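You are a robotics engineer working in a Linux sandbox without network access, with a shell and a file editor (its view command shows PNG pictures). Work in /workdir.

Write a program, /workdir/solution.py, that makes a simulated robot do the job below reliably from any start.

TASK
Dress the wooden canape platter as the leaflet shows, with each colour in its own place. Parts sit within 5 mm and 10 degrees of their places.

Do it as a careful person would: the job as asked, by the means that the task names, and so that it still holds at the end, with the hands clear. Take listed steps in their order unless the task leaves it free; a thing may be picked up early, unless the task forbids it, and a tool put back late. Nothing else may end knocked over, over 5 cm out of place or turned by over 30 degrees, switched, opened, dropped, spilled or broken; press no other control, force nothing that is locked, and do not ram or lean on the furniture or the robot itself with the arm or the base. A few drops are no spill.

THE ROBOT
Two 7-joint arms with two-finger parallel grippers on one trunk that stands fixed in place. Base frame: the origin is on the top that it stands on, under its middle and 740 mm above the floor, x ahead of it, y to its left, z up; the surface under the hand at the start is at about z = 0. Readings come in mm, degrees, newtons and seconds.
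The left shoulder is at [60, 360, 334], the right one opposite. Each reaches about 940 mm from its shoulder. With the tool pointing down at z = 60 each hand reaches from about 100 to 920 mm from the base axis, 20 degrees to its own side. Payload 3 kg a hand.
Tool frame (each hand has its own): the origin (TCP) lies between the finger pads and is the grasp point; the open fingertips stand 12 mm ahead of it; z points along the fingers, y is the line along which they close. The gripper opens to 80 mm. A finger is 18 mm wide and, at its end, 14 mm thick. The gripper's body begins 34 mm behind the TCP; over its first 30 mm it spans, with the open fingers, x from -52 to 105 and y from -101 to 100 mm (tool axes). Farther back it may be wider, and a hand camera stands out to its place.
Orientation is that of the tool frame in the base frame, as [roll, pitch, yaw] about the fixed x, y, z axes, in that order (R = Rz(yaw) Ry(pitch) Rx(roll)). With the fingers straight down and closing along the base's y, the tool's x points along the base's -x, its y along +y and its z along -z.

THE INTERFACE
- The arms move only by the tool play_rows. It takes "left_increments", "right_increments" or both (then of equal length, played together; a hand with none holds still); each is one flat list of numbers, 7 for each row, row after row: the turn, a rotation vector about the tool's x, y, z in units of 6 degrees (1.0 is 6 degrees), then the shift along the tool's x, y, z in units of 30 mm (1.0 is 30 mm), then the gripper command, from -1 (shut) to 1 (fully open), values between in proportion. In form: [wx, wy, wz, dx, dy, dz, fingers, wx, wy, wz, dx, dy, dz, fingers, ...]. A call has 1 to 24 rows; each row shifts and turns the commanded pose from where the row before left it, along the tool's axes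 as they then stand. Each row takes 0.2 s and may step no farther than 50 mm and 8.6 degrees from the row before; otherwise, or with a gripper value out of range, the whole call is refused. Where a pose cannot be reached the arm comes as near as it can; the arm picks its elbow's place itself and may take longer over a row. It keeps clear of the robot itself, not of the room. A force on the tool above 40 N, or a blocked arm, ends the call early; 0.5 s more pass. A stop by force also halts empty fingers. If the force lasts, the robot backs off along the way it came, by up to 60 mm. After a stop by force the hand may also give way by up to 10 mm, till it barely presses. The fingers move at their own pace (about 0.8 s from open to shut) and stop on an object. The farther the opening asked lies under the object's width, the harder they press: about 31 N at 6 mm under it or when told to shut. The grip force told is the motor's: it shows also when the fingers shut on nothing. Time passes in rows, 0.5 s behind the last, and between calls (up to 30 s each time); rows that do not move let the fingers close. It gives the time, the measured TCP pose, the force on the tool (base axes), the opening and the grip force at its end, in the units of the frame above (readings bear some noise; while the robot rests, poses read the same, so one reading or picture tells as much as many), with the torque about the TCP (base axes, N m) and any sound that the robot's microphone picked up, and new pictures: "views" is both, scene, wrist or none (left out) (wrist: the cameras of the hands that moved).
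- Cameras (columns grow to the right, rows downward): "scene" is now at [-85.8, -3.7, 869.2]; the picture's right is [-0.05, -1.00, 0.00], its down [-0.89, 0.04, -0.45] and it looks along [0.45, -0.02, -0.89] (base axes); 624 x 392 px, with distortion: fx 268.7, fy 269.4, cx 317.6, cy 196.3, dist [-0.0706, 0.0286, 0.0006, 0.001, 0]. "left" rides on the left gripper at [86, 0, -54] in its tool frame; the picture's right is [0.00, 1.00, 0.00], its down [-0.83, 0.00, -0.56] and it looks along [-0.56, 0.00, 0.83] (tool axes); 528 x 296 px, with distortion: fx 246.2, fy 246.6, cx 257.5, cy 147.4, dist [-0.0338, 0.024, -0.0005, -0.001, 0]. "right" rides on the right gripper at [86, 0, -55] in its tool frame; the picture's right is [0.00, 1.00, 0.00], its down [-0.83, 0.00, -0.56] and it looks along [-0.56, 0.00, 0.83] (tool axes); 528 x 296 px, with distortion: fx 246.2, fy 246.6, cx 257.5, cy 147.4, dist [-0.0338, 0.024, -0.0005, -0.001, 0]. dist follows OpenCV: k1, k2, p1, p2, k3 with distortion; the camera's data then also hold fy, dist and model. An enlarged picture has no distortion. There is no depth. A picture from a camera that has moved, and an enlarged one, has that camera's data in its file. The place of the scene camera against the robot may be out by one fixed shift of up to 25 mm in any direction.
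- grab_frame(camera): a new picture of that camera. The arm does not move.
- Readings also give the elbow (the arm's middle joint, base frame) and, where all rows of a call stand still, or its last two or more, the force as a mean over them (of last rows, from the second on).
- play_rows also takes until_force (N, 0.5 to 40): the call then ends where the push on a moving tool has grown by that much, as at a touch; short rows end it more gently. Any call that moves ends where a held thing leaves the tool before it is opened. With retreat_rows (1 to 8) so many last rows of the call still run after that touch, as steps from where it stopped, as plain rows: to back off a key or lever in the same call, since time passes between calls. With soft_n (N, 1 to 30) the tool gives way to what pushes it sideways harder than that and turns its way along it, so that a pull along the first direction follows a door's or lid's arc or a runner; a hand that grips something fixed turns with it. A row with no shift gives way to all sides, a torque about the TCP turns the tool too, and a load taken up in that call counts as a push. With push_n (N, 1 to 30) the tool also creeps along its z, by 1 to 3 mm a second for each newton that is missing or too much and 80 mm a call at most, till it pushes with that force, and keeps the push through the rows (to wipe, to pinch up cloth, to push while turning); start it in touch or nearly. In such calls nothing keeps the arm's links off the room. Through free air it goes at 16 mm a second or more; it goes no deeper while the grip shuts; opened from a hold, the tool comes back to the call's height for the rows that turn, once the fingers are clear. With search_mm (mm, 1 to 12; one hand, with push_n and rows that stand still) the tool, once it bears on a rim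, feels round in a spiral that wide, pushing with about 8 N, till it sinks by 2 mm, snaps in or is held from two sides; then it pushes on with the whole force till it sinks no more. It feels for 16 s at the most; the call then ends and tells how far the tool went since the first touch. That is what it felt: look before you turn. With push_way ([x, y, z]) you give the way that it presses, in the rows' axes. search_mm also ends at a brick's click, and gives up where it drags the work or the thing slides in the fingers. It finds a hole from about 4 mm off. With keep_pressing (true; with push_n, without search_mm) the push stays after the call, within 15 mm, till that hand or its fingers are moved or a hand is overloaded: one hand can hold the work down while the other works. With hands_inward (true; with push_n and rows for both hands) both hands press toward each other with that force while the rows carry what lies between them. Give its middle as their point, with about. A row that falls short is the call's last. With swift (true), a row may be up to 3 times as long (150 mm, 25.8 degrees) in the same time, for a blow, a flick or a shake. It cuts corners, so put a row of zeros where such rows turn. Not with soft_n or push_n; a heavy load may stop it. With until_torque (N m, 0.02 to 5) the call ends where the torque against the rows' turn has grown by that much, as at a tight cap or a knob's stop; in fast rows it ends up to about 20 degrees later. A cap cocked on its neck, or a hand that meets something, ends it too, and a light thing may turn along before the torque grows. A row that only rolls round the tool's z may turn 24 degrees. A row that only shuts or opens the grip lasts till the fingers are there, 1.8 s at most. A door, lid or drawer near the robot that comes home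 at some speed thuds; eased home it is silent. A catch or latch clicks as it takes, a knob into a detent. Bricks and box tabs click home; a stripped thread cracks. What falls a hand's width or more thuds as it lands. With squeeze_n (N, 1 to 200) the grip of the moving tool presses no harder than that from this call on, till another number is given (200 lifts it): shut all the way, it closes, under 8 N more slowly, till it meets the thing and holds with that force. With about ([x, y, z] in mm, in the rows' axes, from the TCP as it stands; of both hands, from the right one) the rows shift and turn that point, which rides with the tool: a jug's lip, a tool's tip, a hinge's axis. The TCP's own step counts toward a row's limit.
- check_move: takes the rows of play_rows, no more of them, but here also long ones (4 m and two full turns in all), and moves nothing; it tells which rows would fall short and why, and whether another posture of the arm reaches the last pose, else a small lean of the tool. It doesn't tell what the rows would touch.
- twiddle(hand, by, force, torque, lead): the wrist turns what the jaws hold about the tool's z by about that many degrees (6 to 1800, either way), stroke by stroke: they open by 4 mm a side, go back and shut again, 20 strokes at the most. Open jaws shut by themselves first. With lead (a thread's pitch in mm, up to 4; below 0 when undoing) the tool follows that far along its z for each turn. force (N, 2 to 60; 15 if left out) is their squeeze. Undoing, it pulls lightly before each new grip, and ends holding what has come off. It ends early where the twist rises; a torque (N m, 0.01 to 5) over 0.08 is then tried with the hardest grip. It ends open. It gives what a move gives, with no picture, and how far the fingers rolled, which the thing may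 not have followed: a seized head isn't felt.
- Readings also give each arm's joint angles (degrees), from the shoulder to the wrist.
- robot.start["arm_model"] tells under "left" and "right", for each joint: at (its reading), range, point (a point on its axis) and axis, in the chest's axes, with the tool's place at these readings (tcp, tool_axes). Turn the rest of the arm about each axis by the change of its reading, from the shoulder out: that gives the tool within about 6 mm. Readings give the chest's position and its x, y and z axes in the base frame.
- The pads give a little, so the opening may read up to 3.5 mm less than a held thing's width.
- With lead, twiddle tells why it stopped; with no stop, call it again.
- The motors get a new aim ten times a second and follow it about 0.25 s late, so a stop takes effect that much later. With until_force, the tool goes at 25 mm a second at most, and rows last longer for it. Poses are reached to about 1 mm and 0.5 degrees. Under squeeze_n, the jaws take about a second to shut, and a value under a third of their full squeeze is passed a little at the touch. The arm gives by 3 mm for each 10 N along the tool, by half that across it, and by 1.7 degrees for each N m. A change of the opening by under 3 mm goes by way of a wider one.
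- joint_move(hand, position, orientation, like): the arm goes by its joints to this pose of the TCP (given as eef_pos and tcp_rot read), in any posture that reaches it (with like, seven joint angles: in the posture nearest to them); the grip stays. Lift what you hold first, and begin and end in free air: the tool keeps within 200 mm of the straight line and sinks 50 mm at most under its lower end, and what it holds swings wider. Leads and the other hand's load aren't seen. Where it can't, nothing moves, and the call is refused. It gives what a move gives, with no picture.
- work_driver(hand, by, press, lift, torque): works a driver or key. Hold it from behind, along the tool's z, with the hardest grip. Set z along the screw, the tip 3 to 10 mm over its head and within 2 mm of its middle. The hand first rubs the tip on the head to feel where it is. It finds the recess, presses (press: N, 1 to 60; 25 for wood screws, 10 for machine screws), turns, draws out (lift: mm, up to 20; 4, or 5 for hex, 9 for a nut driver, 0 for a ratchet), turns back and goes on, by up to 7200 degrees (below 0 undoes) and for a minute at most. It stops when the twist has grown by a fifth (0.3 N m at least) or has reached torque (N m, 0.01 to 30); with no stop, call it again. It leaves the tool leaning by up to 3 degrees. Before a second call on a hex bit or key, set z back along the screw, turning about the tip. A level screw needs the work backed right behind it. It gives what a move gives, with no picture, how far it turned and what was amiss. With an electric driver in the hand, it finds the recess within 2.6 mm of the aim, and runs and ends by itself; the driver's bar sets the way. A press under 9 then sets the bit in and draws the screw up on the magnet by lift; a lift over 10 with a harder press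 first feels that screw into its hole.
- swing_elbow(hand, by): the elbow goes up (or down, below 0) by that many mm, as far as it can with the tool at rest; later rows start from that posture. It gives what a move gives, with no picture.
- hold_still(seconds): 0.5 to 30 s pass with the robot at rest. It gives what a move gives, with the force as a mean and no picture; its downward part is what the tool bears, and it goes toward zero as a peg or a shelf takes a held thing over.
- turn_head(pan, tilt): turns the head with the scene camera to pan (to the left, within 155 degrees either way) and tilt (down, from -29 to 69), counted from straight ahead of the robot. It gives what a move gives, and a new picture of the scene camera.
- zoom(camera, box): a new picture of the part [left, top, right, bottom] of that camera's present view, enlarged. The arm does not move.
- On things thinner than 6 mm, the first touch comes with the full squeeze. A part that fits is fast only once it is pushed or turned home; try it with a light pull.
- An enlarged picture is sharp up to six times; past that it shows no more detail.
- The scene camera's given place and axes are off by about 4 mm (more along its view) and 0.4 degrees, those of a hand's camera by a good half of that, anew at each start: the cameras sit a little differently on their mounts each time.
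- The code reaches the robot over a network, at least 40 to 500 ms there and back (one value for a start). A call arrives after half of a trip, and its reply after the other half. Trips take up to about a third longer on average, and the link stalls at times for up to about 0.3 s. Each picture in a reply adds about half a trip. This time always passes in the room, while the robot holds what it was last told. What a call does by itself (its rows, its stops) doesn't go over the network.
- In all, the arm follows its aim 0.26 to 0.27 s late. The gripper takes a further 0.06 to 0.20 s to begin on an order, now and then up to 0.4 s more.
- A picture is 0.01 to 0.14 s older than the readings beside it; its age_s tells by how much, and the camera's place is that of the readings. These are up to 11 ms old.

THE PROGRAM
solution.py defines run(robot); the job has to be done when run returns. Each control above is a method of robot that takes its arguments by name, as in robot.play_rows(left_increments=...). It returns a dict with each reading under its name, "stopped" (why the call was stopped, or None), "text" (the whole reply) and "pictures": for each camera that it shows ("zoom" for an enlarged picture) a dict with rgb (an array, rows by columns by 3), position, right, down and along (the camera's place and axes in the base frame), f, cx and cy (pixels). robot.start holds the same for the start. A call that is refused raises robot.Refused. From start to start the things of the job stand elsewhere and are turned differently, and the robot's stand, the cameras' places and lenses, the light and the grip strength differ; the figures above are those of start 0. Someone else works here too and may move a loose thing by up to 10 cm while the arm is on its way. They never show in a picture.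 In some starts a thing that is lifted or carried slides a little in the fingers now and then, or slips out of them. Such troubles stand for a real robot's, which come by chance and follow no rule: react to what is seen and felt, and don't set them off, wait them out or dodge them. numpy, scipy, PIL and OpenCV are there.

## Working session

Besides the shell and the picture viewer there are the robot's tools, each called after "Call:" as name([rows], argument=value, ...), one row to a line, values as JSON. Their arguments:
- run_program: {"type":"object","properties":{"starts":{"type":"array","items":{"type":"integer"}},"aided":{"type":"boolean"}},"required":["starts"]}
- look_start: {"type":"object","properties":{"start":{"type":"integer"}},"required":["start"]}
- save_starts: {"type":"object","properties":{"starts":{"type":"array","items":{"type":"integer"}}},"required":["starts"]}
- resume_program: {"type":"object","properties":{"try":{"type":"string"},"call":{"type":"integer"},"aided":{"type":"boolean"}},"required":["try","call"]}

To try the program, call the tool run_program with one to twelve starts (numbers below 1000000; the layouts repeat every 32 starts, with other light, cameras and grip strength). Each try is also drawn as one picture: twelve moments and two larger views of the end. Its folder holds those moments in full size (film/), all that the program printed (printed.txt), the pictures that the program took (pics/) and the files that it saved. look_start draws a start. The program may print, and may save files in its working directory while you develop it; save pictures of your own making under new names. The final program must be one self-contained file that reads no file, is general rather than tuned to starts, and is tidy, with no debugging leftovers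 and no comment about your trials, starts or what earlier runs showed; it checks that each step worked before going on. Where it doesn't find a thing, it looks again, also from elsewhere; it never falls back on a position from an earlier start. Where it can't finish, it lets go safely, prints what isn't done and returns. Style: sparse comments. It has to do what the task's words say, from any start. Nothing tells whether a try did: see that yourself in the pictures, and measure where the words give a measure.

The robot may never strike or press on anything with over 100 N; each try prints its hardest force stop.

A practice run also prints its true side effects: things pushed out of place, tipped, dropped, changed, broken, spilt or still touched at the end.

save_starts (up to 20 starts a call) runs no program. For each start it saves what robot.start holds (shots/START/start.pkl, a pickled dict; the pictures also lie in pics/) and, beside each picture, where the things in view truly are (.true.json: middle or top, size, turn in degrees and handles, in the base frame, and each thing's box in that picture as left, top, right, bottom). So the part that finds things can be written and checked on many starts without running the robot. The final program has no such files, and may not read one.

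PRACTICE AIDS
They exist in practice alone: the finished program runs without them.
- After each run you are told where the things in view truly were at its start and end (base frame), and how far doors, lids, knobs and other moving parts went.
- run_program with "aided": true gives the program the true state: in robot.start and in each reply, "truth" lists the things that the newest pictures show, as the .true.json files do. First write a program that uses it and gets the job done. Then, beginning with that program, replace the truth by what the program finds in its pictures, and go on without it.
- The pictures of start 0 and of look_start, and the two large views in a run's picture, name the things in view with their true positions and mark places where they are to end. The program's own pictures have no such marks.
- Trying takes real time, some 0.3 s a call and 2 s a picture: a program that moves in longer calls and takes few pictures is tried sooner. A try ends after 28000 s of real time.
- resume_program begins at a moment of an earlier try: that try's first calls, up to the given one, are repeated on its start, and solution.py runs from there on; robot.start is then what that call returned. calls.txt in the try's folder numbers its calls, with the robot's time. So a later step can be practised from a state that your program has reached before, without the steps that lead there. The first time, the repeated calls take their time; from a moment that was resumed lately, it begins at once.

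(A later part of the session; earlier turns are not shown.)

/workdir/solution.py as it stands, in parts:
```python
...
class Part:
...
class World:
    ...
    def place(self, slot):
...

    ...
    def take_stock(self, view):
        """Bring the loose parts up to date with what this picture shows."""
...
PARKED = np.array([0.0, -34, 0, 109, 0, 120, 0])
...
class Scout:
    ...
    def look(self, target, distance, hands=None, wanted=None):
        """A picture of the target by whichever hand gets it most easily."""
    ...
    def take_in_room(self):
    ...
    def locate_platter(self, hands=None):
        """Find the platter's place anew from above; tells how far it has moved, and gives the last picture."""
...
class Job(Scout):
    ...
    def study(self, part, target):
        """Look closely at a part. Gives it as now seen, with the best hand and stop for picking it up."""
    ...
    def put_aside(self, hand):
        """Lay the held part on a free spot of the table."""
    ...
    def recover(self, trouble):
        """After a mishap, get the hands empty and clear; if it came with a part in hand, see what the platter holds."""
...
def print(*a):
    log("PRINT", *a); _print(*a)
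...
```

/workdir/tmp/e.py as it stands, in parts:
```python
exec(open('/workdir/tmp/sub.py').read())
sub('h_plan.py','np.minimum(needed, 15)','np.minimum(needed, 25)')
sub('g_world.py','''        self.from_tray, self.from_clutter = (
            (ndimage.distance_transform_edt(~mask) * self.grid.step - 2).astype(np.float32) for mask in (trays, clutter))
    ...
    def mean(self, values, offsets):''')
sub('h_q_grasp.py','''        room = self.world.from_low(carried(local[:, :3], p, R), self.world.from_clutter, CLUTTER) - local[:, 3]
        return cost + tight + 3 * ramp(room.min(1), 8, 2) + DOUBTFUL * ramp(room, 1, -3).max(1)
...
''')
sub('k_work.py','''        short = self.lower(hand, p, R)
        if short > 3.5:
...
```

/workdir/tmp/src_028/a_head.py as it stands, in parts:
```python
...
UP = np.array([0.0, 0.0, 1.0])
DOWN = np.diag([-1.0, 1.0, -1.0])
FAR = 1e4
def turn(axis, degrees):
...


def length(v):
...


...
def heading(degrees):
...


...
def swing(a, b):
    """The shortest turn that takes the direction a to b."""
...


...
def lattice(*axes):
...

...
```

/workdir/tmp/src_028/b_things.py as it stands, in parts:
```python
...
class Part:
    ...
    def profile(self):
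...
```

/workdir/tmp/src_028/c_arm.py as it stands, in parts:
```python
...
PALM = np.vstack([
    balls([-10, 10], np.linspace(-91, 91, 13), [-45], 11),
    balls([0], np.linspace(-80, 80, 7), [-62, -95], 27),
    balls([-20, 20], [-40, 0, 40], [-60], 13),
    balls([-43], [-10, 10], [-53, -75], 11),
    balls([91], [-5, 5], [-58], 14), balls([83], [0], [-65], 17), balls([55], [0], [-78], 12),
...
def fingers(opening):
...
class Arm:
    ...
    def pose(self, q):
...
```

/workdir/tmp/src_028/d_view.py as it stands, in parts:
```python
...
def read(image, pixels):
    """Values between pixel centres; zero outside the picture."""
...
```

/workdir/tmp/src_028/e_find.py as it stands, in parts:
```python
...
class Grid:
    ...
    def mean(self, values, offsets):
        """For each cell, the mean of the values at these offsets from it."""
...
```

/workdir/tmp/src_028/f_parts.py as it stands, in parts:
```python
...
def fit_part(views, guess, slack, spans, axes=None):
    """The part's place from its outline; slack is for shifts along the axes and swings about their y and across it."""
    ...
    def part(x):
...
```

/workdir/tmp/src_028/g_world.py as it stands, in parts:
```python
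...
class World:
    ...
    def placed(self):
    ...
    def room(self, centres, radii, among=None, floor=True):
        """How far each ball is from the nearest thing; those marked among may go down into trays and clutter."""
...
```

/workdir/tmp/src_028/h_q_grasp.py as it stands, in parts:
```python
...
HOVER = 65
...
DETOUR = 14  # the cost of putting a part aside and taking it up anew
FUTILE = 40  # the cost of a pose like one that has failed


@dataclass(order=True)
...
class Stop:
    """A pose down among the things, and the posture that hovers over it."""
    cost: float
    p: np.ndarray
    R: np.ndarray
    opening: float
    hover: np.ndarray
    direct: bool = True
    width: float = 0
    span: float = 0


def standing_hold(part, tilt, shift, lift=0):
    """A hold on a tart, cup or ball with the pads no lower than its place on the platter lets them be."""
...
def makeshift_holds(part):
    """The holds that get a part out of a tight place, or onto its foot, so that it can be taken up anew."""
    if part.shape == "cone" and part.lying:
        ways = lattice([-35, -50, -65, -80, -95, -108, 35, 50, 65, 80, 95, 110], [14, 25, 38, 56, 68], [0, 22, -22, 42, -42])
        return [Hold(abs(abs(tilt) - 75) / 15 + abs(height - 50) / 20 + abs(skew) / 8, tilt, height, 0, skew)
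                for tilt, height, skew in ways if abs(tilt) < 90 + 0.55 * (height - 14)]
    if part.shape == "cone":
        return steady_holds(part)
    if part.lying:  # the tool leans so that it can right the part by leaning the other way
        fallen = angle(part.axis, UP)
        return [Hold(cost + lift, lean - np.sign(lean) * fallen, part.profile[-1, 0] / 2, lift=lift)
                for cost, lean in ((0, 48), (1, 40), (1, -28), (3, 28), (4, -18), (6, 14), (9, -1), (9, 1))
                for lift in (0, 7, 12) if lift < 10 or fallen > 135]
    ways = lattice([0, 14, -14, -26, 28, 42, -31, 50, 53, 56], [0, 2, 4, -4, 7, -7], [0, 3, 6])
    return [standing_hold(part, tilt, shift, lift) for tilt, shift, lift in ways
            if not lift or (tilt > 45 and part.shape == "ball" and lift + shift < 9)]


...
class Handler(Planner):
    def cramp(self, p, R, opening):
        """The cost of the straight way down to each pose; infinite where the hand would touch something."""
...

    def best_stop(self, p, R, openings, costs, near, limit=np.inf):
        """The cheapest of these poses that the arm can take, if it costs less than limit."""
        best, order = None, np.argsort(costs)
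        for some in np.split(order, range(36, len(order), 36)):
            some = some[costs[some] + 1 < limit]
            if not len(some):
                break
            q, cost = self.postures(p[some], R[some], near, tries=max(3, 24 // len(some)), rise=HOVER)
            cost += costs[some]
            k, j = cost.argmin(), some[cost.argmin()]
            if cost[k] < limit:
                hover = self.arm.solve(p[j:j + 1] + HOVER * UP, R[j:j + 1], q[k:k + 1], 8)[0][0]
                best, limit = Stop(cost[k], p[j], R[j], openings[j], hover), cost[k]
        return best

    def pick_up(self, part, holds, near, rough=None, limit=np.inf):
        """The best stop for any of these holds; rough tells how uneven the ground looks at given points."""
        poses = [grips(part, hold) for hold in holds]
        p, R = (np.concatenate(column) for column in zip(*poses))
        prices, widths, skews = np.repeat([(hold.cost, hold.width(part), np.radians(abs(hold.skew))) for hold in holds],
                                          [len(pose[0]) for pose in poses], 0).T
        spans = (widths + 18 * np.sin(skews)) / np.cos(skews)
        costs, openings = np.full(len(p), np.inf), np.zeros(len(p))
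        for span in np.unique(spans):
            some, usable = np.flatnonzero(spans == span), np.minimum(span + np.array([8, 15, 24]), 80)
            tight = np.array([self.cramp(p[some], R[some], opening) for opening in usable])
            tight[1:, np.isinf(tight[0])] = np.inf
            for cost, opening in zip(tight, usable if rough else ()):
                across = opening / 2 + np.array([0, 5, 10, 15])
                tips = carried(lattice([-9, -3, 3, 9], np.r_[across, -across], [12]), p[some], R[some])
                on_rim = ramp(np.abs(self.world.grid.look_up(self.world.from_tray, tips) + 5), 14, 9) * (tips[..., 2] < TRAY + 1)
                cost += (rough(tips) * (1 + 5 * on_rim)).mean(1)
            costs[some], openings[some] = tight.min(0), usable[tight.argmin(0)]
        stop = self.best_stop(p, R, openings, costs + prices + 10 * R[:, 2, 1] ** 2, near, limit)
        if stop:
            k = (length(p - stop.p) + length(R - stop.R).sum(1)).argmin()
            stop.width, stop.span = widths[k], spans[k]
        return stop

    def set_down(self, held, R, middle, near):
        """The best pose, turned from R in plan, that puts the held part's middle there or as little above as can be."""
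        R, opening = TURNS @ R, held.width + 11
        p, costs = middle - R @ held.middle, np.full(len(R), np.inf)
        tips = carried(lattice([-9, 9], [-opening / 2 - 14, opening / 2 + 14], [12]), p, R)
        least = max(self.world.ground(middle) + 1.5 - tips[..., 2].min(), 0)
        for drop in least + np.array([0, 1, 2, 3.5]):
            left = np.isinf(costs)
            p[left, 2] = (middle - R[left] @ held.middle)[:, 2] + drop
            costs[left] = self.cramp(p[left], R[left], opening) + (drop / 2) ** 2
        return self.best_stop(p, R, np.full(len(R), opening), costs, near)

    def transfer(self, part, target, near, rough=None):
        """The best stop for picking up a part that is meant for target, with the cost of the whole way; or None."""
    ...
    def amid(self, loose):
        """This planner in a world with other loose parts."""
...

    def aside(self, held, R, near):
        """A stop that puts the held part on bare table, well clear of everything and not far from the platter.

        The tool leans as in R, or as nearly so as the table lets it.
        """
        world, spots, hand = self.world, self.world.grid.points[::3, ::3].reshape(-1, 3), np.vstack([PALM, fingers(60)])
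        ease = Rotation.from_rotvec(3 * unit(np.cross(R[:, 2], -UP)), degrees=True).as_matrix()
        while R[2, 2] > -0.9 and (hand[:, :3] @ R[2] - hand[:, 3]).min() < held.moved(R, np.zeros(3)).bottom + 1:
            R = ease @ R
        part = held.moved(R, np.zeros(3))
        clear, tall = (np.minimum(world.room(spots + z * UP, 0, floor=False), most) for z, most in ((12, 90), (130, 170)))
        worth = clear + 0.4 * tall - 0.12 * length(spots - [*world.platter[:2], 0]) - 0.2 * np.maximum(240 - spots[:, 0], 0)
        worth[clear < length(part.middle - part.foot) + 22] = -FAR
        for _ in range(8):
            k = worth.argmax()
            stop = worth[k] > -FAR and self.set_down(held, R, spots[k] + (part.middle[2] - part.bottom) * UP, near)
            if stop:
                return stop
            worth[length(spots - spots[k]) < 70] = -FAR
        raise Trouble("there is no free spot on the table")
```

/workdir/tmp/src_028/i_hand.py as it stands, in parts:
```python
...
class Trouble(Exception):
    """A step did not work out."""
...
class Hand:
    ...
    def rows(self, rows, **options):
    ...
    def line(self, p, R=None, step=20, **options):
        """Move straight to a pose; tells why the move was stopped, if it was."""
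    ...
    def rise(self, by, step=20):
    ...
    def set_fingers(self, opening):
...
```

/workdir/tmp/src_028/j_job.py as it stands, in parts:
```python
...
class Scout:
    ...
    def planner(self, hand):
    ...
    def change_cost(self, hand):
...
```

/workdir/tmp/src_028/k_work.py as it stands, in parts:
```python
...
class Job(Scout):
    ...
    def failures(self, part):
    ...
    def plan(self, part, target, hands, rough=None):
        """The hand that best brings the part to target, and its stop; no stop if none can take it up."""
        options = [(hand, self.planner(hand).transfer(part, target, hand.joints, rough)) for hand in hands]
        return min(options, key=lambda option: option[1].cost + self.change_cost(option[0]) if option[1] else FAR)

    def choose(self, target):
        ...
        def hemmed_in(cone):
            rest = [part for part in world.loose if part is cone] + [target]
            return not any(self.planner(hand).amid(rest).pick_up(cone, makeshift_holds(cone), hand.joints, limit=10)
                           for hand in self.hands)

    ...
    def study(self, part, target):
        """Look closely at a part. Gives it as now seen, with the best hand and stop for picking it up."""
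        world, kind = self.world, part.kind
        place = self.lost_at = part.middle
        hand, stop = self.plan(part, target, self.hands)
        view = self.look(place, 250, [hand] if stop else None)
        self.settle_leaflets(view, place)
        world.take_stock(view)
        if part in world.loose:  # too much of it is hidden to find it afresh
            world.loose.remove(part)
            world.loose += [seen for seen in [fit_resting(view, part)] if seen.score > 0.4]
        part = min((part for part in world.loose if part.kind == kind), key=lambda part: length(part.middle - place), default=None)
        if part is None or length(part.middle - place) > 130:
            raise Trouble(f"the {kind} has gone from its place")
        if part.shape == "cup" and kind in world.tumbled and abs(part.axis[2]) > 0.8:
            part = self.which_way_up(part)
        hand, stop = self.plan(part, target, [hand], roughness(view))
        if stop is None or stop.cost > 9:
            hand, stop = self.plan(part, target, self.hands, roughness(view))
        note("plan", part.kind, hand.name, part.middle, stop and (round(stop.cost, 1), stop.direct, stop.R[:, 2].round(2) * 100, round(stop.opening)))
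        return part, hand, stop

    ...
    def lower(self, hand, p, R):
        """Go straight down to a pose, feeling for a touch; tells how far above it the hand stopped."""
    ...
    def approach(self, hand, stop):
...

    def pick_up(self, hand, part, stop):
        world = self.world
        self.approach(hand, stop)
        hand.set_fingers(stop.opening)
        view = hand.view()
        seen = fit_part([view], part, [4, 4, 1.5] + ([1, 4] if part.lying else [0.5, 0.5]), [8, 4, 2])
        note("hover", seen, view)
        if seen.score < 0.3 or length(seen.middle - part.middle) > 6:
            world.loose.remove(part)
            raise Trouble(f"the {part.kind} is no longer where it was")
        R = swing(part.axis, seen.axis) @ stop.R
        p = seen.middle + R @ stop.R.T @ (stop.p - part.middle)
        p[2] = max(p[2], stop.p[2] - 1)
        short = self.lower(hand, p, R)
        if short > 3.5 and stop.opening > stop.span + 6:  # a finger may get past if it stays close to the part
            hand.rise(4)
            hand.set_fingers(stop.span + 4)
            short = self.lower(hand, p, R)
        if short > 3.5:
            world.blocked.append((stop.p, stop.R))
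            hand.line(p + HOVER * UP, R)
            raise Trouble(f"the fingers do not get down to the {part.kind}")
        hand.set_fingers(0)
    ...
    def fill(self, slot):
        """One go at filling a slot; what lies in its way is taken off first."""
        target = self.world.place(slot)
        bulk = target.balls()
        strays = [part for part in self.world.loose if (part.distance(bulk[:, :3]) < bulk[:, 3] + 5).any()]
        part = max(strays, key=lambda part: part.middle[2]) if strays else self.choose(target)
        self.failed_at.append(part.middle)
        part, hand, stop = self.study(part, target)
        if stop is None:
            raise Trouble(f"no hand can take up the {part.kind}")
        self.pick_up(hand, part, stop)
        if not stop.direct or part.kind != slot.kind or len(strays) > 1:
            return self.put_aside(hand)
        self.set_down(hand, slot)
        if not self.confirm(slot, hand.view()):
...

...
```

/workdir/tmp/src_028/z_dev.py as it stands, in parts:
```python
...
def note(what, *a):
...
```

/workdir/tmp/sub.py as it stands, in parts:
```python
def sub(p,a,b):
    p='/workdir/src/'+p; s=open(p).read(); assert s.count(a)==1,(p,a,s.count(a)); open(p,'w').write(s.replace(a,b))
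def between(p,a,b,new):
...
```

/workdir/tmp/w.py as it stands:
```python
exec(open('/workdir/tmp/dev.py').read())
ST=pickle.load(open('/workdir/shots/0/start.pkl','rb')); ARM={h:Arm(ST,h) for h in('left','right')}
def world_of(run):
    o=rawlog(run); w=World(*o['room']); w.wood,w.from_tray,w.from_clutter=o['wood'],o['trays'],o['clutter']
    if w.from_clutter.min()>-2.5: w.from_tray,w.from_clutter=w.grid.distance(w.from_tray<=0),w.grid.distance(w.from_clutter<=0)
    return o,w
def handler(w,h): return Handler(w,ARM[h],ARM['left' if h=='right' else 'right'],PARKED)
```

```bash
cd /workdir; cat tmp/sub.py; cat tmp/x_cones.py; cat > tmp/e30.py <<'E'
exec(open('/workdir/tmp/sub.py').read())
f='h_q_grasp.py'
sub(f,'''FUTILE = 40  # the cost of a pose like one that has failed
''','''FUTILE = 40  # the cost of a pose like one that has failed
STROKE = 33  # a fingertip goes this far to roll a part half as far
''')
sub(f,'''    opening: float
    hover: np.ndarray
    direct: bool = True
    width: float = 0
    span: float = 0
''','''    hover: np.ndarray
    opening: float = 0
    width: float = 0
    span: float = 0
    direct: bool = True
    stroke: np.ndarray = None
''')
sub(f,'''for tilt, height, skew in ways if abs(tilt) < 90 + 0.55 * (height - 14)]''','''for tilt, height, skew in ways if abs(tilt) < 90 + 0.55 * (height - 14) and abs(skew) < 2.2 * (height - 13)]''')
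sub(f,'''    def best_stop(self, p, R, openings, costs, near, limit=np.inf):
        """The cheapest of these poses that the arm can take, if it costs less than limit."""''','''    def best_stop(self, p, R, costs, near, limit=np.inf, **details):
        """The cheapest of these poses that the arm can take, if it costs less than limit; details has a row for each pose."""''')
sub(f,'''Stop(cost[k], p[j], R[j], openings[j], hover), cost[k]''','''Stop(cost[k], p[j], R[j], hover, **{name: rows[j] for name, rows in details.items()}), cost[k]''')
between(f,'''        stop = self.best_stop(p, R, openings, costs + prices''','''    def set_down(self, held''','''        return self.best_stop(p, R, costs + prices + 10 * R[:, 2, 1] ** 2, near, limit, opening=openings, width=widths, span=spans)

''')
sub(f,'''return self.best_stop(p, R, np.full(len(R), opening), costs, near)''','''return self.best_stop(p, R, costs, near, opening=np.full(len(R), opening))''')
sub(f,'''        clear, tall = (np.minimum(world.room(spots + z * UP, 0, floor=False), most) for z, most in ((12, 90), (130, 170)))
        worth = clear + 0.4 * tall - 0.12 * length''','''        clear, worth = world.openness(spots)
        worth -= 0.12 * length''')
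sub(f,'''- [*world.platter[:2], 0]) - 0.2 * np.maximum''','''- [*world.platter[:2], 0]) + 0.2 * np.maximum''')
sub(f,'''    def aside(self, held, R, near):''','''    def roll(self, part, near):
        """The best stop for rolling a part toward open ground with a fingertip on its top; or None."""
        height = 62 if part.shape == "cone" else part.profile[-1, 0] / 2
        top = part.foot + height * part.axis + np.interp(height, *part.profile.T) * UP
        sides = np.array([-97, 97] if part.shape == "cone" else [-90, 90]) + np.degrees(np.arctan2(part.axis[1], part.axis[0]))
        rest, options = self.amid([other for other in self.world.loose if other is not part]), []
        for bearing in sides if part.lying else np.arange(0, 360, 30):
            way = heading(bearing)
            gain = np.diff(rest.world.openness(np.array([top, top + way * STROKE / 2]))[1])[0]
            for quarter, tilt in lattice([0, 90, 180, 270], [0, -14, 14, -28, 28, 42, 50, 58]) if gain > 5 else ():
                R = turn("yz", [tilt, bearing + quarter]) @ DOWN
                tip = lattice([-9, 9], [-14, 14], [12]) @ R.T
                lowest = tip[tip[:, 2] < tip[:, 2].min() + 1]
                behind = ((lowest.mean(0) - lowest) @ way).max()
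                options.append((top + (behind - 9) * way - lowest.mean(0), R, STROKE * way, (tilt / 30) ** 2 - gain / 4))
        if not options:
            return None
        p, R, strokes, costs = map(np.array, zip(*options))
        return self.best_stop(p, R, costs + (rest.cramp(p - 2 * UP, R, 0) + rest.cramp(p + strokes - 2 * UP, R, 0)) / 4, near, stroke=strokes)

    def aside(self, held, R, near):''')
f='g_world.py'
open('/workdir/src/'+f,'a').write('''
    def openness(self, spots):
        """For spots on the table, the free space around them, and their worth as a place to pick from."""
        clear, tall = (np.minimum(self.room(spots * [1, 1, 0] + z * UP, 0, floor=False), most) for z, most in ((12, 90), (130, 170)))
        return clear, clear + 0.4 * tall
''')
f='k_work.py'
sub(f,'''        options = [(hand, self.planner(hand).transfer(part, target, hand.joints, rough)) for hand in hands]
        return min(options, key=lambda option: option[1].cost + self.change_cost(option[0]) if option[1] else FAR)
''','''        return self.cheapest([(hand, self.planner(hand).transfer(part, target, hand.joints, rough)) for hand in hands])

    def cheapest(self, options):
        return min(options, key=lambda option: option[1].cost + self.change_cost(option[0]) if option[1] else FAR)
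''')
sub(f,'''hand.joints, limit=10)''','''hand.joints, limit=7.5)''')
sub(f,'''        note("plan", part.kind''','''        if (part.lying or part.shape == "ball") and (stop is None or stop.cost > DETOUR + 7 + self.failures(part)):
            rolling = self.cheapest([(each, self.planner(each).roll(part, each.joints)) for each in self.hands])
            note("rather roll", stop and round(stop.cost, 1), rolling[1] and rolling[1].stroke)
            hand, stop = rolling if rolling[1] else (hand, stop)
        note("plan", part.kind''')
between(f,'''    def pick_up(self, hand, part, stop):''','''        short = self.lower(hand, p, R)
        if short > 3.5 and''','''    def aim(self, hand, part, stop):
        """A last look from over a stop; gives the part as seen, and the stop's pose made to fit it."""
        view = hand.view()
        seen = fit_part([view], part, [4, 4, 1.5] + ([1, 4] if part.lying else [0.5, 0.5]), [8, 4, 2])
        note("hover", seen, view)
        if seen.score < 0.3 or length(seen.middle - part.middle) > 6:
            self.world.loose.remove(part)
            raise Trouble(f"the {part.kind} is no longer where it was")
        R = swing(part.axis, seen.axis) @ stop.R
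        p = seen.middle + R @ stop.R.T @ (stop.p - part.middle)
        p[2] = max(p[2], stop.p[2] - 1)
        return seen, p, R

    def roll(self, hand, part, stop):
        """Roll a part out of a place where the fingers cannot get round it."""
        self.approach(hand, stop)
        _, p, R = self.aim(hand, part, stop)
        hand.set_fingers(0)
        if 1 < self.lower(hand, p - 8 * UP, R) < 13:
            start = hand.pose[0]
            hand.line(hand.pose[0] + stop.stroke, step=1.5, push_n=2, push_way=(-UP @ R).tolist())
            note("rolled", hand.pose[0] - start, hand.link.state[hand.name + "_ft_force"])
            part.foot = part.foot + stop.stroke / 3
        else:
            self.world.blocked.append((stop.p, stop.R))
        hand.rise(HOVER, step=10)

    def pick_up(self, hand, part, stop):
        world = self.world
        self.approach(hand, stop)
        hand.set_fingers(stop.opening)
        seen, p, R = self.aim(hand, part, stop)
''')
sub(f,'''        self.pick_up(hand, part, stop)
''','''        if stop.stroke is not None:
            return self.roll(hand, part, stop)
        self.pick_up(hand, part, stop)
''')
E
python tmp/e30.py; git diff --no-index --stat tmp/src_028 src | tail -5; grep -n "def between" -A8 tmp/sub.py | head -3; sed -n '/def pick_up(self, hand, part/,/short > 3.5:/p' src/k_work.py
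```

```text
def sub(p,a,b):
    p='/workdir/src/'+p; s=open(p).read(); assert s.count(a)==1,(p,a,s.count(a)); open(p,'w').write(s.replace(a,b))
def between(p,a,b,new):
    p='/workdir/src/'+p; s=open(p).read(); i=s.index(a); j=s.index(b,i) if b else len(s); open(p,'w').write(s[:i]+new+s[j:])

def _cones(self):
    self.take_in_room(); self.locate_platter([[hand] for hand in self.hands]); world = self.world
    if any(length(world.platter[:2] - k) < 6 for k in FULL):
        self.take_in_room = lambda: 0; return _dress(self)
    self.search(lambda: not world.lacking()); note("stock", world)
    for slot in world.slots[:12]: slot.filled = True
    self.inspect = lambda: 0; self.take_in_room = lambda: 0; lp = self.locate_platter
    self.locate_platter = lambda hands=None: (0, None) if hands else lp()
    _dress(self)
_dress = Job.dress
Job.dress = _cones
3:def between(p,a,b,new):
4-    p='/workdir/src/'+p; s=open(p).read(); i=s.index(a); j=s.index(b,i) if b else len(s); open(p,'w').write(s[:i]+new+s[j:])
    def pick_up(self, hand, part, stop):
        world = self.world
        self.approach(hand, stop)
        hand.set_fingers(stop.opening)
        seen, p, R = self.aim(hand, part, stop)
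        short = self.lower(hand, p, R)
        if short > 3.5 and stop.opening > stop.span + 6:  # a finger may get past if it stays close to the part
            hand.rise(4)
            hand.set_fingers(stop.span + 4)
            short = self.lower(hand, p, R)
        if short > 3.5:bash: git: command not found
```

```bash
cd /workdir; python - <<'E'
exec(open('/workdir/tmp/sub.py').read())
sub('h_q_grasp.py','and abs(skew) < 2.2 * (height - 13)]','and (height > 14 or not skew)]')
E
cat > tmp/t15.py <<'E'
exec(open('/workdir/tmp/w.py').read())
def cone(k,c,yaw): ax=np.sin(np.radians(79.5))*heading(yaw)+np.cos(np.radians(79.5))*UP; return Part(k,np.array(c)-45*ax,ax)
for run,part,n in [('028_start159',Part('tomato',np.array([179.5,-370.5,0.5])),11),('026_start103',Part('tomato',np.array([177,-364,0.5])),11),('028_start158',cone('salmon',(486.9,178.9,11.6),5),12),('028_start158',cone('avocado',(480,89.5,11.2),111),14)]:
    o,w=world_of(run)
    for s in w.slots[:n]: s.filled=True
    w.loose=[part]
    for h in ARM:
        t=time.time(); s=handler(w,h).roll(part,PARKED); print(run,h,s and (round(s.cost,1),s.p,s.R[:,2],s.R[:,1],s.stroke),round(time.time()-t,1))
E
python tmp/t15.py
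cat > tmp/x_roll.py <<'E'

FOCUS = {(272, -158): ("tomato", 180, -370), (368, -78): ("tomato", 177, -364), (263, -6): ("salmon", 489, 175), (390, 0): ("salmon", 487, 179), (386, 8): ("avocado", 547, 180)}
def _focus(self):
    self.take_in_room(); self.locate_platter([[hand] for hand in self.hands]); world = self.world
    kind, x, y = FOCUS[min(FOCUS, key=lambda k: length(world.platter[:2] - k))]; at = np.array([x, y, 12.])
    world.take_stock(self.look(at, 420))
    slot = next(s for s in world.slots if s.kind == kind)
    for _ in range(7):
        try:
            part = min((p for p in world.loose if p.kind == kind), key=lambda p: length(p.middle - at))
            self.failed_at.append(part.middle)
            part, hand, stop = self.study(part, world.place(slot))
            if stop is None: print("none"); continue
            if stop.stroke is not None: self.roll(hand, part, stop); continue
            self.pick_up(hand, part, stop); self.put_aside(hand); return
        except Trouble as t:
            self.recover(t)
Job.dress = _focus
E
./build.sh dev; cat tmp/x_roll.py >> solution.py
```

```text
028_start159 left (np.float64(2.2), array([ 186.68, -372.13,   36.5 ]), array([-0.73, -0.42, -0.53]), array([-0.5 ,  0.87,  0.  ]), array([ 16.5 , -28.58,   0.  ])) 0.5
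028_start159 right (np.float64(0.2), array([ 175.91, -370.5 ,   36.5 ]), array([-0.85,  0.  , -0.53]), array([0., 1., 0.]), array([33.,  0.,  0.])) 0.5
026_start103 left (np.float64(18.9), array([ 182.41, -359.  ,   36.5 ]), array([-0.85,  0.  , -0.53]), array([ 0.,  1., -0.]), array([ 0., 33.,  0.])) 0.7
026_start103 right (np.float64(17.8), array([ 182.41, -359.  ,   36.5 ]), array([-0.85,  0.  , -0.53]), array([ 0.,  1., -0.]), array([ 0., 33.,  0.])) 0.7
028_start158 left (np.float64(-2.3), array([497.55, 175.56,  43.15]), array([-0.24,  0.01, -0.97]), array([0.03, 1.  , 0.  ]), array([ -1.15, -32.98,   0.  ])) 0.3
028_start158 right (np.float64(-2.2), array([503.38, 175.36,  41.33]), array([ 0.,  0., -1.]), array([0.03, 1.  , 0.  ]), array([ -1.15, -32.98,   0.  ])) 0.3
028_start158 left None 0.1
028_start158 right None 0.1
1899 solution.py
```

```bash
cd /workdir; cat > tmp/t16.py <<'E'
exec(open('/workdir/tmp/w.py').read())
def cone(k,c,yaw): ax=np.sin(np.radians(79.5))*heading(yaw)+np.cos(np.radians(79.5))*UP; return Part(k,np.array(c)-45*ax,ax)
o,w=world_of('028_start158'); part=cone('avocado',(480,89.5,11.2),111)
for s in w.slots[:12]+w.slots[12:14]: s.filled=True
print([p.foot for p in w.placed[-2:]])
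top=part.foot+62*part.axis+14.6*UP; w.loose=[]
print(top,w.openness(np.array([top,top+heading(14)*16.5])))
H=np.vstack([PALM+[0,0,0,1.5],fingers(0)]); pl=handler(w,'left')
for quarter,tilt in lattice([0,90,180,270],[0,-14,14,-28,28,42]):
    R=turn('yz',[tilt,14+quarter])@DOWN; p=top+11*UP+2*heading(14)
    out=[]
    for s in (0,33):
        c=H[:,:3]@R.T+p+s*heading(14); r=w.room(c,H[:,3],np.arange(len(H))>=len(PALM)); k=r.argmin(); out+=[round(r[k]),c[k].round()]
    print(quarter,tilt,out)
E
python tmp/t16.py
```

```text
[array([433.58, 107.84,  22.  ]), array([433.5 ,  35.84,  22.  ])]
[474.01 105.11  28.9 ] (array([14.43, 30.44]), array([31.8 , 66.66]))
0.0 0.0 [-3, array([457., 101., 100.]), -12, array([427.,  93., 105.])]
0.0 -14.0 [-15, array([443.,  97.,  93.]), -13, array([438.,  96., 102.])]
0.0 14.0 [8, array([442.,  97., 129.]), -7, array([435., 100., 118.])]
0.0 -28.0 [-26, array([448.,  99.,  95.]), -11, array([425.,  93.,  83.])]
0.0 28.0 [8, array([434.,  95., 136.]), 14, array([571., 119.,  67.])]
0.0 42.0 [9, array([464., 114.,  37.]), -8, array([615., 140., 163.])]
90.0 0.0 [-23, array([424.,  93., 102.]), -27, array([430.,  94., 102.])]
90.0 -14.0 [-18, array([436., 101., 103.]), -14, array([435.,  94.,  86.])]
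90.0 14.0 [-28, array([421., 107., 100.]), -34, array([427., 109., 100.])]
90.0 -28.0 [-14, array([431.,  64.,  95.]), -12, array([437.,  66.,  95.])]
90.0 28.0 [-24, array([435., 106., 102.]), -25, array([431., 107.,  84.])]
90.0 42.0 [-15, array([426., 117.,  80.]), -16, array([429., 117.,  80.])]
180.0 0.0 [-24, array([432., 105.,  93.]), 4, array([464., 113.,  93.])]
180.0 -14.0 [-13, array([445., 108., 102.]), -7, array([608., 133.,  74.])]
180.0 14.0 [-15, array([443.,  97.,  93.]), -10, array([447., 109., 102.])]
180.0 -28.0 [-9, array([582., 127.,  48.]), -23, array([614., 135.,  48.])]
180.0 28.0 [-26, array([448.,  99.,  95.]), -25, array([435., 106.,  86.])]
180.0 42.0 [-31, array([436.,  96.,  86.]), -18, array([424.,  93., 137.])]
270.0 0.0 [-23, array([424.,  93., 102.]), -27, array([430.,  94., 102.])]
270.0 -14.0 [-28, array([421., 107., 100.]), -34, array([427., 109., 100.])]
270.0 14.0 [-18, array([436., 101., 103.]), -14, array([435.,  94.,  86.])]
270.0 -28.0 [-24, array([435., 106., 102.]), -25, array([431., 107.,  84.])]
270.0 28.0 [-14, array([431.,  64.,  95.]), -12, array([437.,  66.,  95.])]
270.0 42.0 [-27, array([434.,  52.,  86.]), -24, array([440.,  54.,  86.])]
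```

```bash
cd /workdir; sed -i 's/\[0, -14, 14, -28, 28, 42, 50, 58\]/np.linspace(-29, 58, 13)/' src/h_q_grasp.py; python tmp/t15.py | cut -c1-170; ./build.sh dev; cat tmp/x_roll.py >> solution.py
```

```text
028_start159 left (np.float64(2.2), array([ 186.68, -372.13,   36.5 ]), array([-0.73, -0.42, -0.53]), array([-0.5 ,  0.87,  0.  ]), array([ 16.5 , -28.58,   0.  ])) 0.6
028_start159 right (np.float64(0.2), array([ 175.91, -370.5 ,   36.5 ]), array([-0.85,  0.  , -0.53]), array([0., 1., 0.]), array([33.,  0.,  0.])) 0.6
026_start103 left (np.float64(19.0), array([ 182.41, -359.  ,   36.5 ]), array([-0.85,  0.  , -0.53]), array([ 0.,  1., -0.]), array([ 0., 33.,  0.])) 0.9
026_start103 right (np.float64(17.8), array([ 182.41, -359.  ,   36.5 ]), array([-0.85,  0.  , -0.53]), array([ 0.,  1., -0.]), array([ 0., 33.,  0.])) 1.0
028_start158 left (np.float64(-2.3), array([497.67, 175.56,  43.2 ]), array([-0.25,  0.01, -0.97]), array([0.03, 1.  , 0.  ]), array([ -1.15, -32.98,   0.  ])) 0.5
028_start158 right (np.float64(-2.2), array([503.38, 175.36,  41.33]), array([ 0.,  0., -1.]), array([0.03, 1.  , 0.  ]), array([ -1.15, -32.98,   0.  ])) 0.5
028_start158 left None 0.2
028_start158 right None 0.2
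1899 solution.py
```

Call:
run_program(starts=[159,103,152,158,106], aided=true)

```text
start 159: the program ran to its end; ended at 194 s after 54 calls; force stops 0; side effects: none; picture: runs/030_start159/film.png
truly, at the start (base frame, mm): canape platter middle [272.0, -158.0, 24.0], turned 0.0 degrees; tart shell middle [597.0, 264.0, 8.0], turned 177.0 degrees; beetroot cup middle [299.0, -28.0, 11.0], turned -148.0 degrees; mozzarella pearl middle [327.0, -526.0, 11.0], turned 131.0 degrees; salmon cone middle [413.0, -11.0, 11.0], turned 49.0 degrees; tart shell middle [531.0, -50.0, 8.0], turned 42.0 degrees; cucumber cup middle [380.0, -301.0, 15.0], turned -109.0 degrees; avocado cone middle [319.0, 206.0, 16.0], turned 128.0 degrees; tart shell middle [229.0, 281.0, 8.0], turned -29.0 degrees; beetroot cup middle [481.0, -195.0, 11.0], turned -86.0 degrees; mozzarella pearl middle [206.0, -320.0, 11.0], turned 135.0 degrees; avocado cone middle [675.0, 176.0, 11.0], turned 29.0 degrees; tart shell middle [256.0, 148.0, 12.0], turned 134.0 degrees; cucumber cup middle [551.0, -352.0, 11.0], turned 3.0 degrees; cherry tomato middle [480.0, -252.0, 11.0], turned -5.0 degrees; salmon cone middle [557.0, -185.0, 11.0], turned -180.0 degrees
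truly, at the end (base frame, mm): canape platter middle [272.0, -158.0, 24.0], turned 0.0 degrees; tart shell middle [597.0, 264.0, 8.0], turned 177.0 degrees; beetroot cup middle [299.0, -28.0, 11.0], turned -148.0 degrees; mozzarella pearl middle [327.0, -526.0, 11.0], turned 131.0 degrees; salmon cone middle [413.0, -11.0, 11.0], turned 49.0 degrees; tart shell middle [531.0, -50.0, 8.0], turned 42.0 degrees; cucumber cup middle [380.0, -301.0, 15.0], turned -109.0 degrees; cherry tomato middle [368.0, 79.0, 11.0], turned 47.0 degrees; avocado cone middle [319.0, 206.0, 16.0], turned 128.0 degrees; tart shell middle [229.0, 281.0, 8.0], turned -29.0 degrees; beetroot cup middle [481.0, -195.0, 11.0], turned -86.0 degrees; mozzarella pearl middle [206.0, -320.0, 11.0], turned 135.0 degrees; avocado cone middle [675.0, 176.0, 11.0], turned 29.0 degrees; tart shell middle [256.0, 148.0, 12.0], turned 134.0 degrees; cucumber cup middle [551.0, -352.0, 11.0], turned 3.0 degrees; cherry tomato middle [480.0, -252.0, 11.0], turned -5.0 degrees
Not done: the platter lacks tart, tart, tart, tart, beetroot, cucumber, beetroot, cucumber, mozzarella, tomato, mozzarella, tomato, salmon, avocado, avocado, salmon.

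start 103: the program ran to its end; ended at 204 s after 57 calls; force stops 0; side effects: none; picture: runs/030_start103/film.png
truly, at the start (base frame, mm): canape platter middle [368.0, -78.0, 24.0], turned 150.0 degrees; tart shell middle [493.0, 318.0, 8.0], turned 145.0 degrees; beetroot cup middle [450.0, -256.0, 15.0], turned -11.0 degrees; mozzarella pearl middle [381.0, -471.0, 11.0], turned -20.0 degrees; salmon cone middle [387.0, 105.0, 11.0], turned -67.0 degrees; tart shell middle [321.0, 178.0, 12.0], turned 105.0 degrees; cucumber cup middle [495.0, -439.0, 11.0], turned -119.0 degrees; avocado cone middle [590.0, 276.0, 11.0], turned -158.0 degrees; tart shell middle [236.0, 306.0, 12.0], turned -45.0 degrees; beetroot cup middle [619.0, -290.0, 11.0], turned -145.0 degrees; mozzarella pearl middle [404.0, -416.0, 11.0], turned 126.0 degrees; avocado cone middle [468.0, 113.0, 11.0], turned -52.0 degrees; tart shell middle [321.0, 291.0, 12.0], turned 145.0 degrees; cucumber cup middle [142.0, -233.0, 11.0], turned 134.0 degrees; cherry tomato middle [480.0, -340.0, 15.0], turned 90.0 degrees; salmon cone middle [463.0, 168.0, 49.0], turned 90.0 degrees
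truly, at the end (base frame, mm): canape platter middle [368.0, -78.0, 24.0], turned 150.0 degrees; tart shell middle [493.0, 318.0, 8.0], turned 145.0 degrees; beetroot cup middle [450.0, -256.0, 15.0], turned -11.0 degrees; mozzarella pearl middle [381.0, -471.0, 11.0], turned -20.0 degrees; salmon cone middle [387.0, 105.0, 11.0], turned -67.0 degrees; tart shell middle [321.0, 178.0, 12.0], turned 105.0 degrees; cucumber cup middle [495.0, -439.0, 11.0], turned -119.0 degrees; cherry tomato middle [280.0, -483.0, 11.0], turned 79.0 degrees; avocado cone middle [590.0, 276.0, 11.0], turned -158.0 degrees; tart shell middle [236.0, 306.0, 12.0], turned -45.0 degrees; beetroot cup middle [619.0, -290.0, 11.0], turned -145.0 degrees; mozzarella pearl middle [404.0, -416.0, 11.0], turned 126.0 degrees; avocado cone middle [468.0, 113.0, 11.0], turned -52.0 degrees; tart shell middle [321.0, 291.0, 12.0], turned 145.0 degrees; cucumber cup middle [142.0, -233.0, 11.0], turned 134.0 degrees; cherry tomato middle [480.0, -340.0, 15.0], turned 90.0 degrees
joint_move was refused: it found no way there; nothing moved
Not done: the platter lacks tart, tart, tart, tart, beetroot, cucumber, beetroot, cucumber, mozzarella, tomato, mozzarella, tomato, salmon, avocado, avocado, salmon.

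start 152: the program ran to its end; ended at 417 s after 88 calls; force stops 0; side effects: none; picture: runs/030_start152/film.png
truly, at the start (base frame, mm): canape platter middle [263.0, -6.0, 24.0], turned 166.0 degrees; tart shell middle [277.0, 399.0, 8.0], turned -172.0 degrees; beetroot cup middle [487.0, -272.0, 15.0], turned -24.0 degrees; mozzarella pearl middle [340.0, -413.0, 11.0], turned 137.0 degrees; salmon cone middle [489.0, 175.0, 11.0], turned 82.0 degrees; tart shell middle [293.0, 261.0, 12.0], turned -155.0 degrees; cucumber cup middle [651.0, -298.0, 11.0], turned -171.0 degrees; cherry tomato middle [514.0, -117.0, 11.0], turned -131.0 degrees; avocado cone middle [491.0, 86.0, 11.0], turned 34.0 degrees; tart shell middle [145.0, 211.0, 8.0], turned 120.0 degrees; beetroot cup middle [411.0, -275.0, 15.0], turned -111.0 degrees; mozzarella pearl middle [275.0, -377.0, 11.0], turned 34.0 degrees; avocado cone middle [531.0, -9.0, 11.0], turned -15.0 degrees; tart shell middle [413.0, 152.0, 8.0], turned -178.0 degrees; cucumber cup middle [436.0, -383.0, 11.0], turned 36.0 degrees; cherry tomato middle [203.0, -259.0, 11.0], turned 98.0 degrees
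truly, at the end (base frame, mm): canape platter middle [263.0, -6.0, 24.0], turned 166.0 degrees; tart shell middle [277.0, 399.0, 8.0], turned -172.0 degrees; beetroot cup middle [487.0, -272.0, 15.0], turned -24.0 degrees; mozzarella pearl middle [340.0, -413.0, 11.0], turned 137.0 degrees; salmon cone middle [582.0, -427.0, 11.0], turned -158.0 degrees; tart shell middle [293.0, 261.0, 12.0], turned -155.0 degrees; cucumber cup middle [651.0, -298.0, 11.0], turned -171.0 degrees; cherry tomato middle [514.0, -117.0, 11.0], turned -131.0 degrees; avocado cone middle [491.0, 86.0, 11.0], turned 34.0 degrees; tart shell middle [145.0, 211.0, 8.0], turned 120.0 degrees; beetroot cup middle [411.0, -275.0, 15.0], turned -111.0 degrees; mozzarella pearl middle [275.0, -377.0, 11.0], turned 34.0 degrees; avocado cone middle [531.0, -9.0, 11.0], turned -15.0 degrees; tart shell middle [413.0, 152.0, 8.0], turned -178.0 degrees; cucumber cup middle [436.0, -383.0, 11.0], turned 36.0 degrees; cherry tomato middle [203.0, -259.0, 11.0], turned 98.0 degrees
Not done: the platter lacks tart, tart, tart, tart, beetroot, cucumber, beetroot, cucumber, mozzarella, tomato, mozzarella, tomato, salmon, avocado, avocado, salmon.

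start 158: the program ran to its end; ended at 267 s after 67 calls; force stops 0; side effects: none; picture: runs/030_start158/film.png
truly, at the start (base frame, mm): canape platter middle [390.0, 0.0, 24.0], turned -90.0 degrees; tart shell middle [193.0, -83.0, 8.0], turned -61.0 degrees; beetroot cup middle [275.0, -15.0, 11.0], turned -167.0 degrees; mozzarella pearl middle [286.0, -426.0, 11.0], turned -43.0 degrees; salmon cone middle [207.0, 97.0, 11.0], turned 154.0 degrees; tart shell middle [255.0, 409.0, 8.0], turned -91.0 degrees; cucumber cup middle [344.0, -300.0, 15.0], turned 51.0 degrees; cherry tomato middle [534.0, -138.0, 11.0], turned 10.0 degrees; avocado cone middle [650.0, 291.0, 11.0], turned -85.0 degrees; tart shell middle [567.0, 358.0, 8.0], turned 131.0 degrees; beetroot cup middle [281.0, -149.0, 11.0], turned 46.0 degrees; mozzarella pearl middle [165.0, -161.0, 11.0], turned -135.0 degrees; avocado cone middle [498.0, 86.0, 11.0], turned -167.0 degrees; tart shell middle [510.0, 0.0, 8.0], turned 51.0 degrees; cucumber cup middle [615.0, -253.0, 11.0], turned -75.0 degrees; cherry tomato middle [544.0, -79.0, 11.0], turned 94.0 degrees
truly, at the end (base frame, mm): canape platter middle [390.0, 0.0, 24.0], turned -90.0 degrees; tart shell middle [193.0, -83.0, 8.0], turned -61.0 degrees; beetroot cup middle [275.0, -15.0, 11.0], turned -167.0 degrees; mozzarella pearl middle [286.0, -426.0, 11.0], turned -43.0 degrees; salmon cone middle [207.0, 97.0, 11.0], turned 154.0 degrees; tart shell middle [255.0, 409.0, 8.0], turned -91.0 degrees; cucumber cup middle [344.0, -300.0, 15.0], turned 51.0 degrees; cherry tomato middle [534.0, -138.0, 11.0], turned 10.0 degrees; avocado cone middle [650.0, 291.0, 11.0], turned -85.0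 degrees; tart shell middle [567.0, 358.0, 8.0], turned 131.0 degrees; beetroot cup middle [281.0, -149.0, 11.0], turned 46.0 degrees; mozzarella pearl middle [165.0, -161.0, 11.0], turned -135.0 degrees; avocado cone middle [498.0, 86.0, 11.0], turned -167.0 degrees; tart shell middle [510.0, 0.0, 8.0], turned 51.0 degrees; cucumber cup middle [615.0, -253.0, 11.0], turned -75.0 degrees; cherry tomato middle [544.0, -79.0, 11.0], turned 94.0 degrees
the fingers do not get down to the salmon
Not done: the platter lacks tart, tart, tart, tart, beetroot, cucumber, beetroot, cucumber, mozzarella, tomato, mozzarella, tomato, salmon, avocado, avocado, salmon.

start 106: the program ran to its end; ended at 185 s after 52 calls; force stops 0; side effects: none; picture: runs/030_start106/film.png
truly, at the start (base frame, mm): canape platter middle [386.0, 7.0, 24.0], turned -90.0 degrees; tart shell middle [247.0, 95.0, 8.0], turned -123.0 degrees; beetroot cup middle [283.0, -307.0, 15.0], turned 41.0 degrees; mozzarella pearl middle [373.0, -431.0, 11.0], turned -28.0 degrees; salmon cone middle [648.0, 280.0, 11.0], turned 134.0 degrees; tart shell middle [149.0, 215.0, 8.0], turned 29.0 degrees; cucumber cup middle [253.0, -104.0, 11.0], turned -98.0 degrees; cherry tomato middle [185.0, -202.0, 11.0], turned 15.0 degrees; avocado cone middle [550.0, 382.0, 11.0], turned 163.0 degrees; tart shell middle [437.0, 373.0, 8.0], turned -2.0 degrees; beetroot cup middle [239.0, 5.0, 11.0], turned -158.0 degrees; mozzarella pearl middle [368.0, -374.0, 11.0], turned 23.0 degrees; avocado cone middle [547.0, 180.0, 11.0], turned -46.0 degrees; tart shell middle [515.0, 68.0, 8.0], turned -98.0 degrees; cucumber cup middle [335.0, -203.0, 15.0], turned 40.0 degrees; cherry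 tomato middle [458.0, -414.0, 11.0], turned 82.0 degrees
truly, at the end (base frame, mm): canape platter middle [386.0, 7.0, 24.0], turned -90.0 degrees; tart shell middle [247.0, 95.0, 8.0], turned -123.0 degrees; beetroot cup middle [283.0, -307.0, 15.0], turned 41.0 degrees; mozzarella pearl middle [373.0, -431.0, 11.0], turned -28.0 degrees; salmon cone middle [648.0, 280.0, 11.0], turned 134.0 degrees; tart shell middle [149.0, 215.0, 8.0], turned 29.0 degrees; cucumber cup middle [253.0, -104.0, 11.0], turned -98.0 degrees; cherry tomato middle [185.0, -202.0, 11.0], turned 15.0 degrees; avocado cone middle [550.0, 382.0, 11.0], turned 163.0 degrees; tart shell middle [437.0, 373.0, 8.0], turned -2.0 degrees; beetroot cup middle [239.0, 5.0, 11.0], turned -158.0 degrees; mozzarella pearl middle [368.0, -374.0, 11.0], turned 23.0 degrees; avocado cone middle [620.0, -396.0, 11.0], turned -171.0 degrees; tart shell middle [515.0, 68.0, 8.0], turned -98.0 degrees; cucumber cup middle [335.0, -203.0, 15.0], turned 40.0 degrees; cherry tomato middle [458.0, -414.0, 11.0], turned 82.0 degrees
Not done: the platter lacks tart, tart, tart, tart, beetroot, cucumber, beetroot, cucumber, mozzarella, tomato, mozzarella, tomato, salmon, avocado, avocado, salmon.
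```

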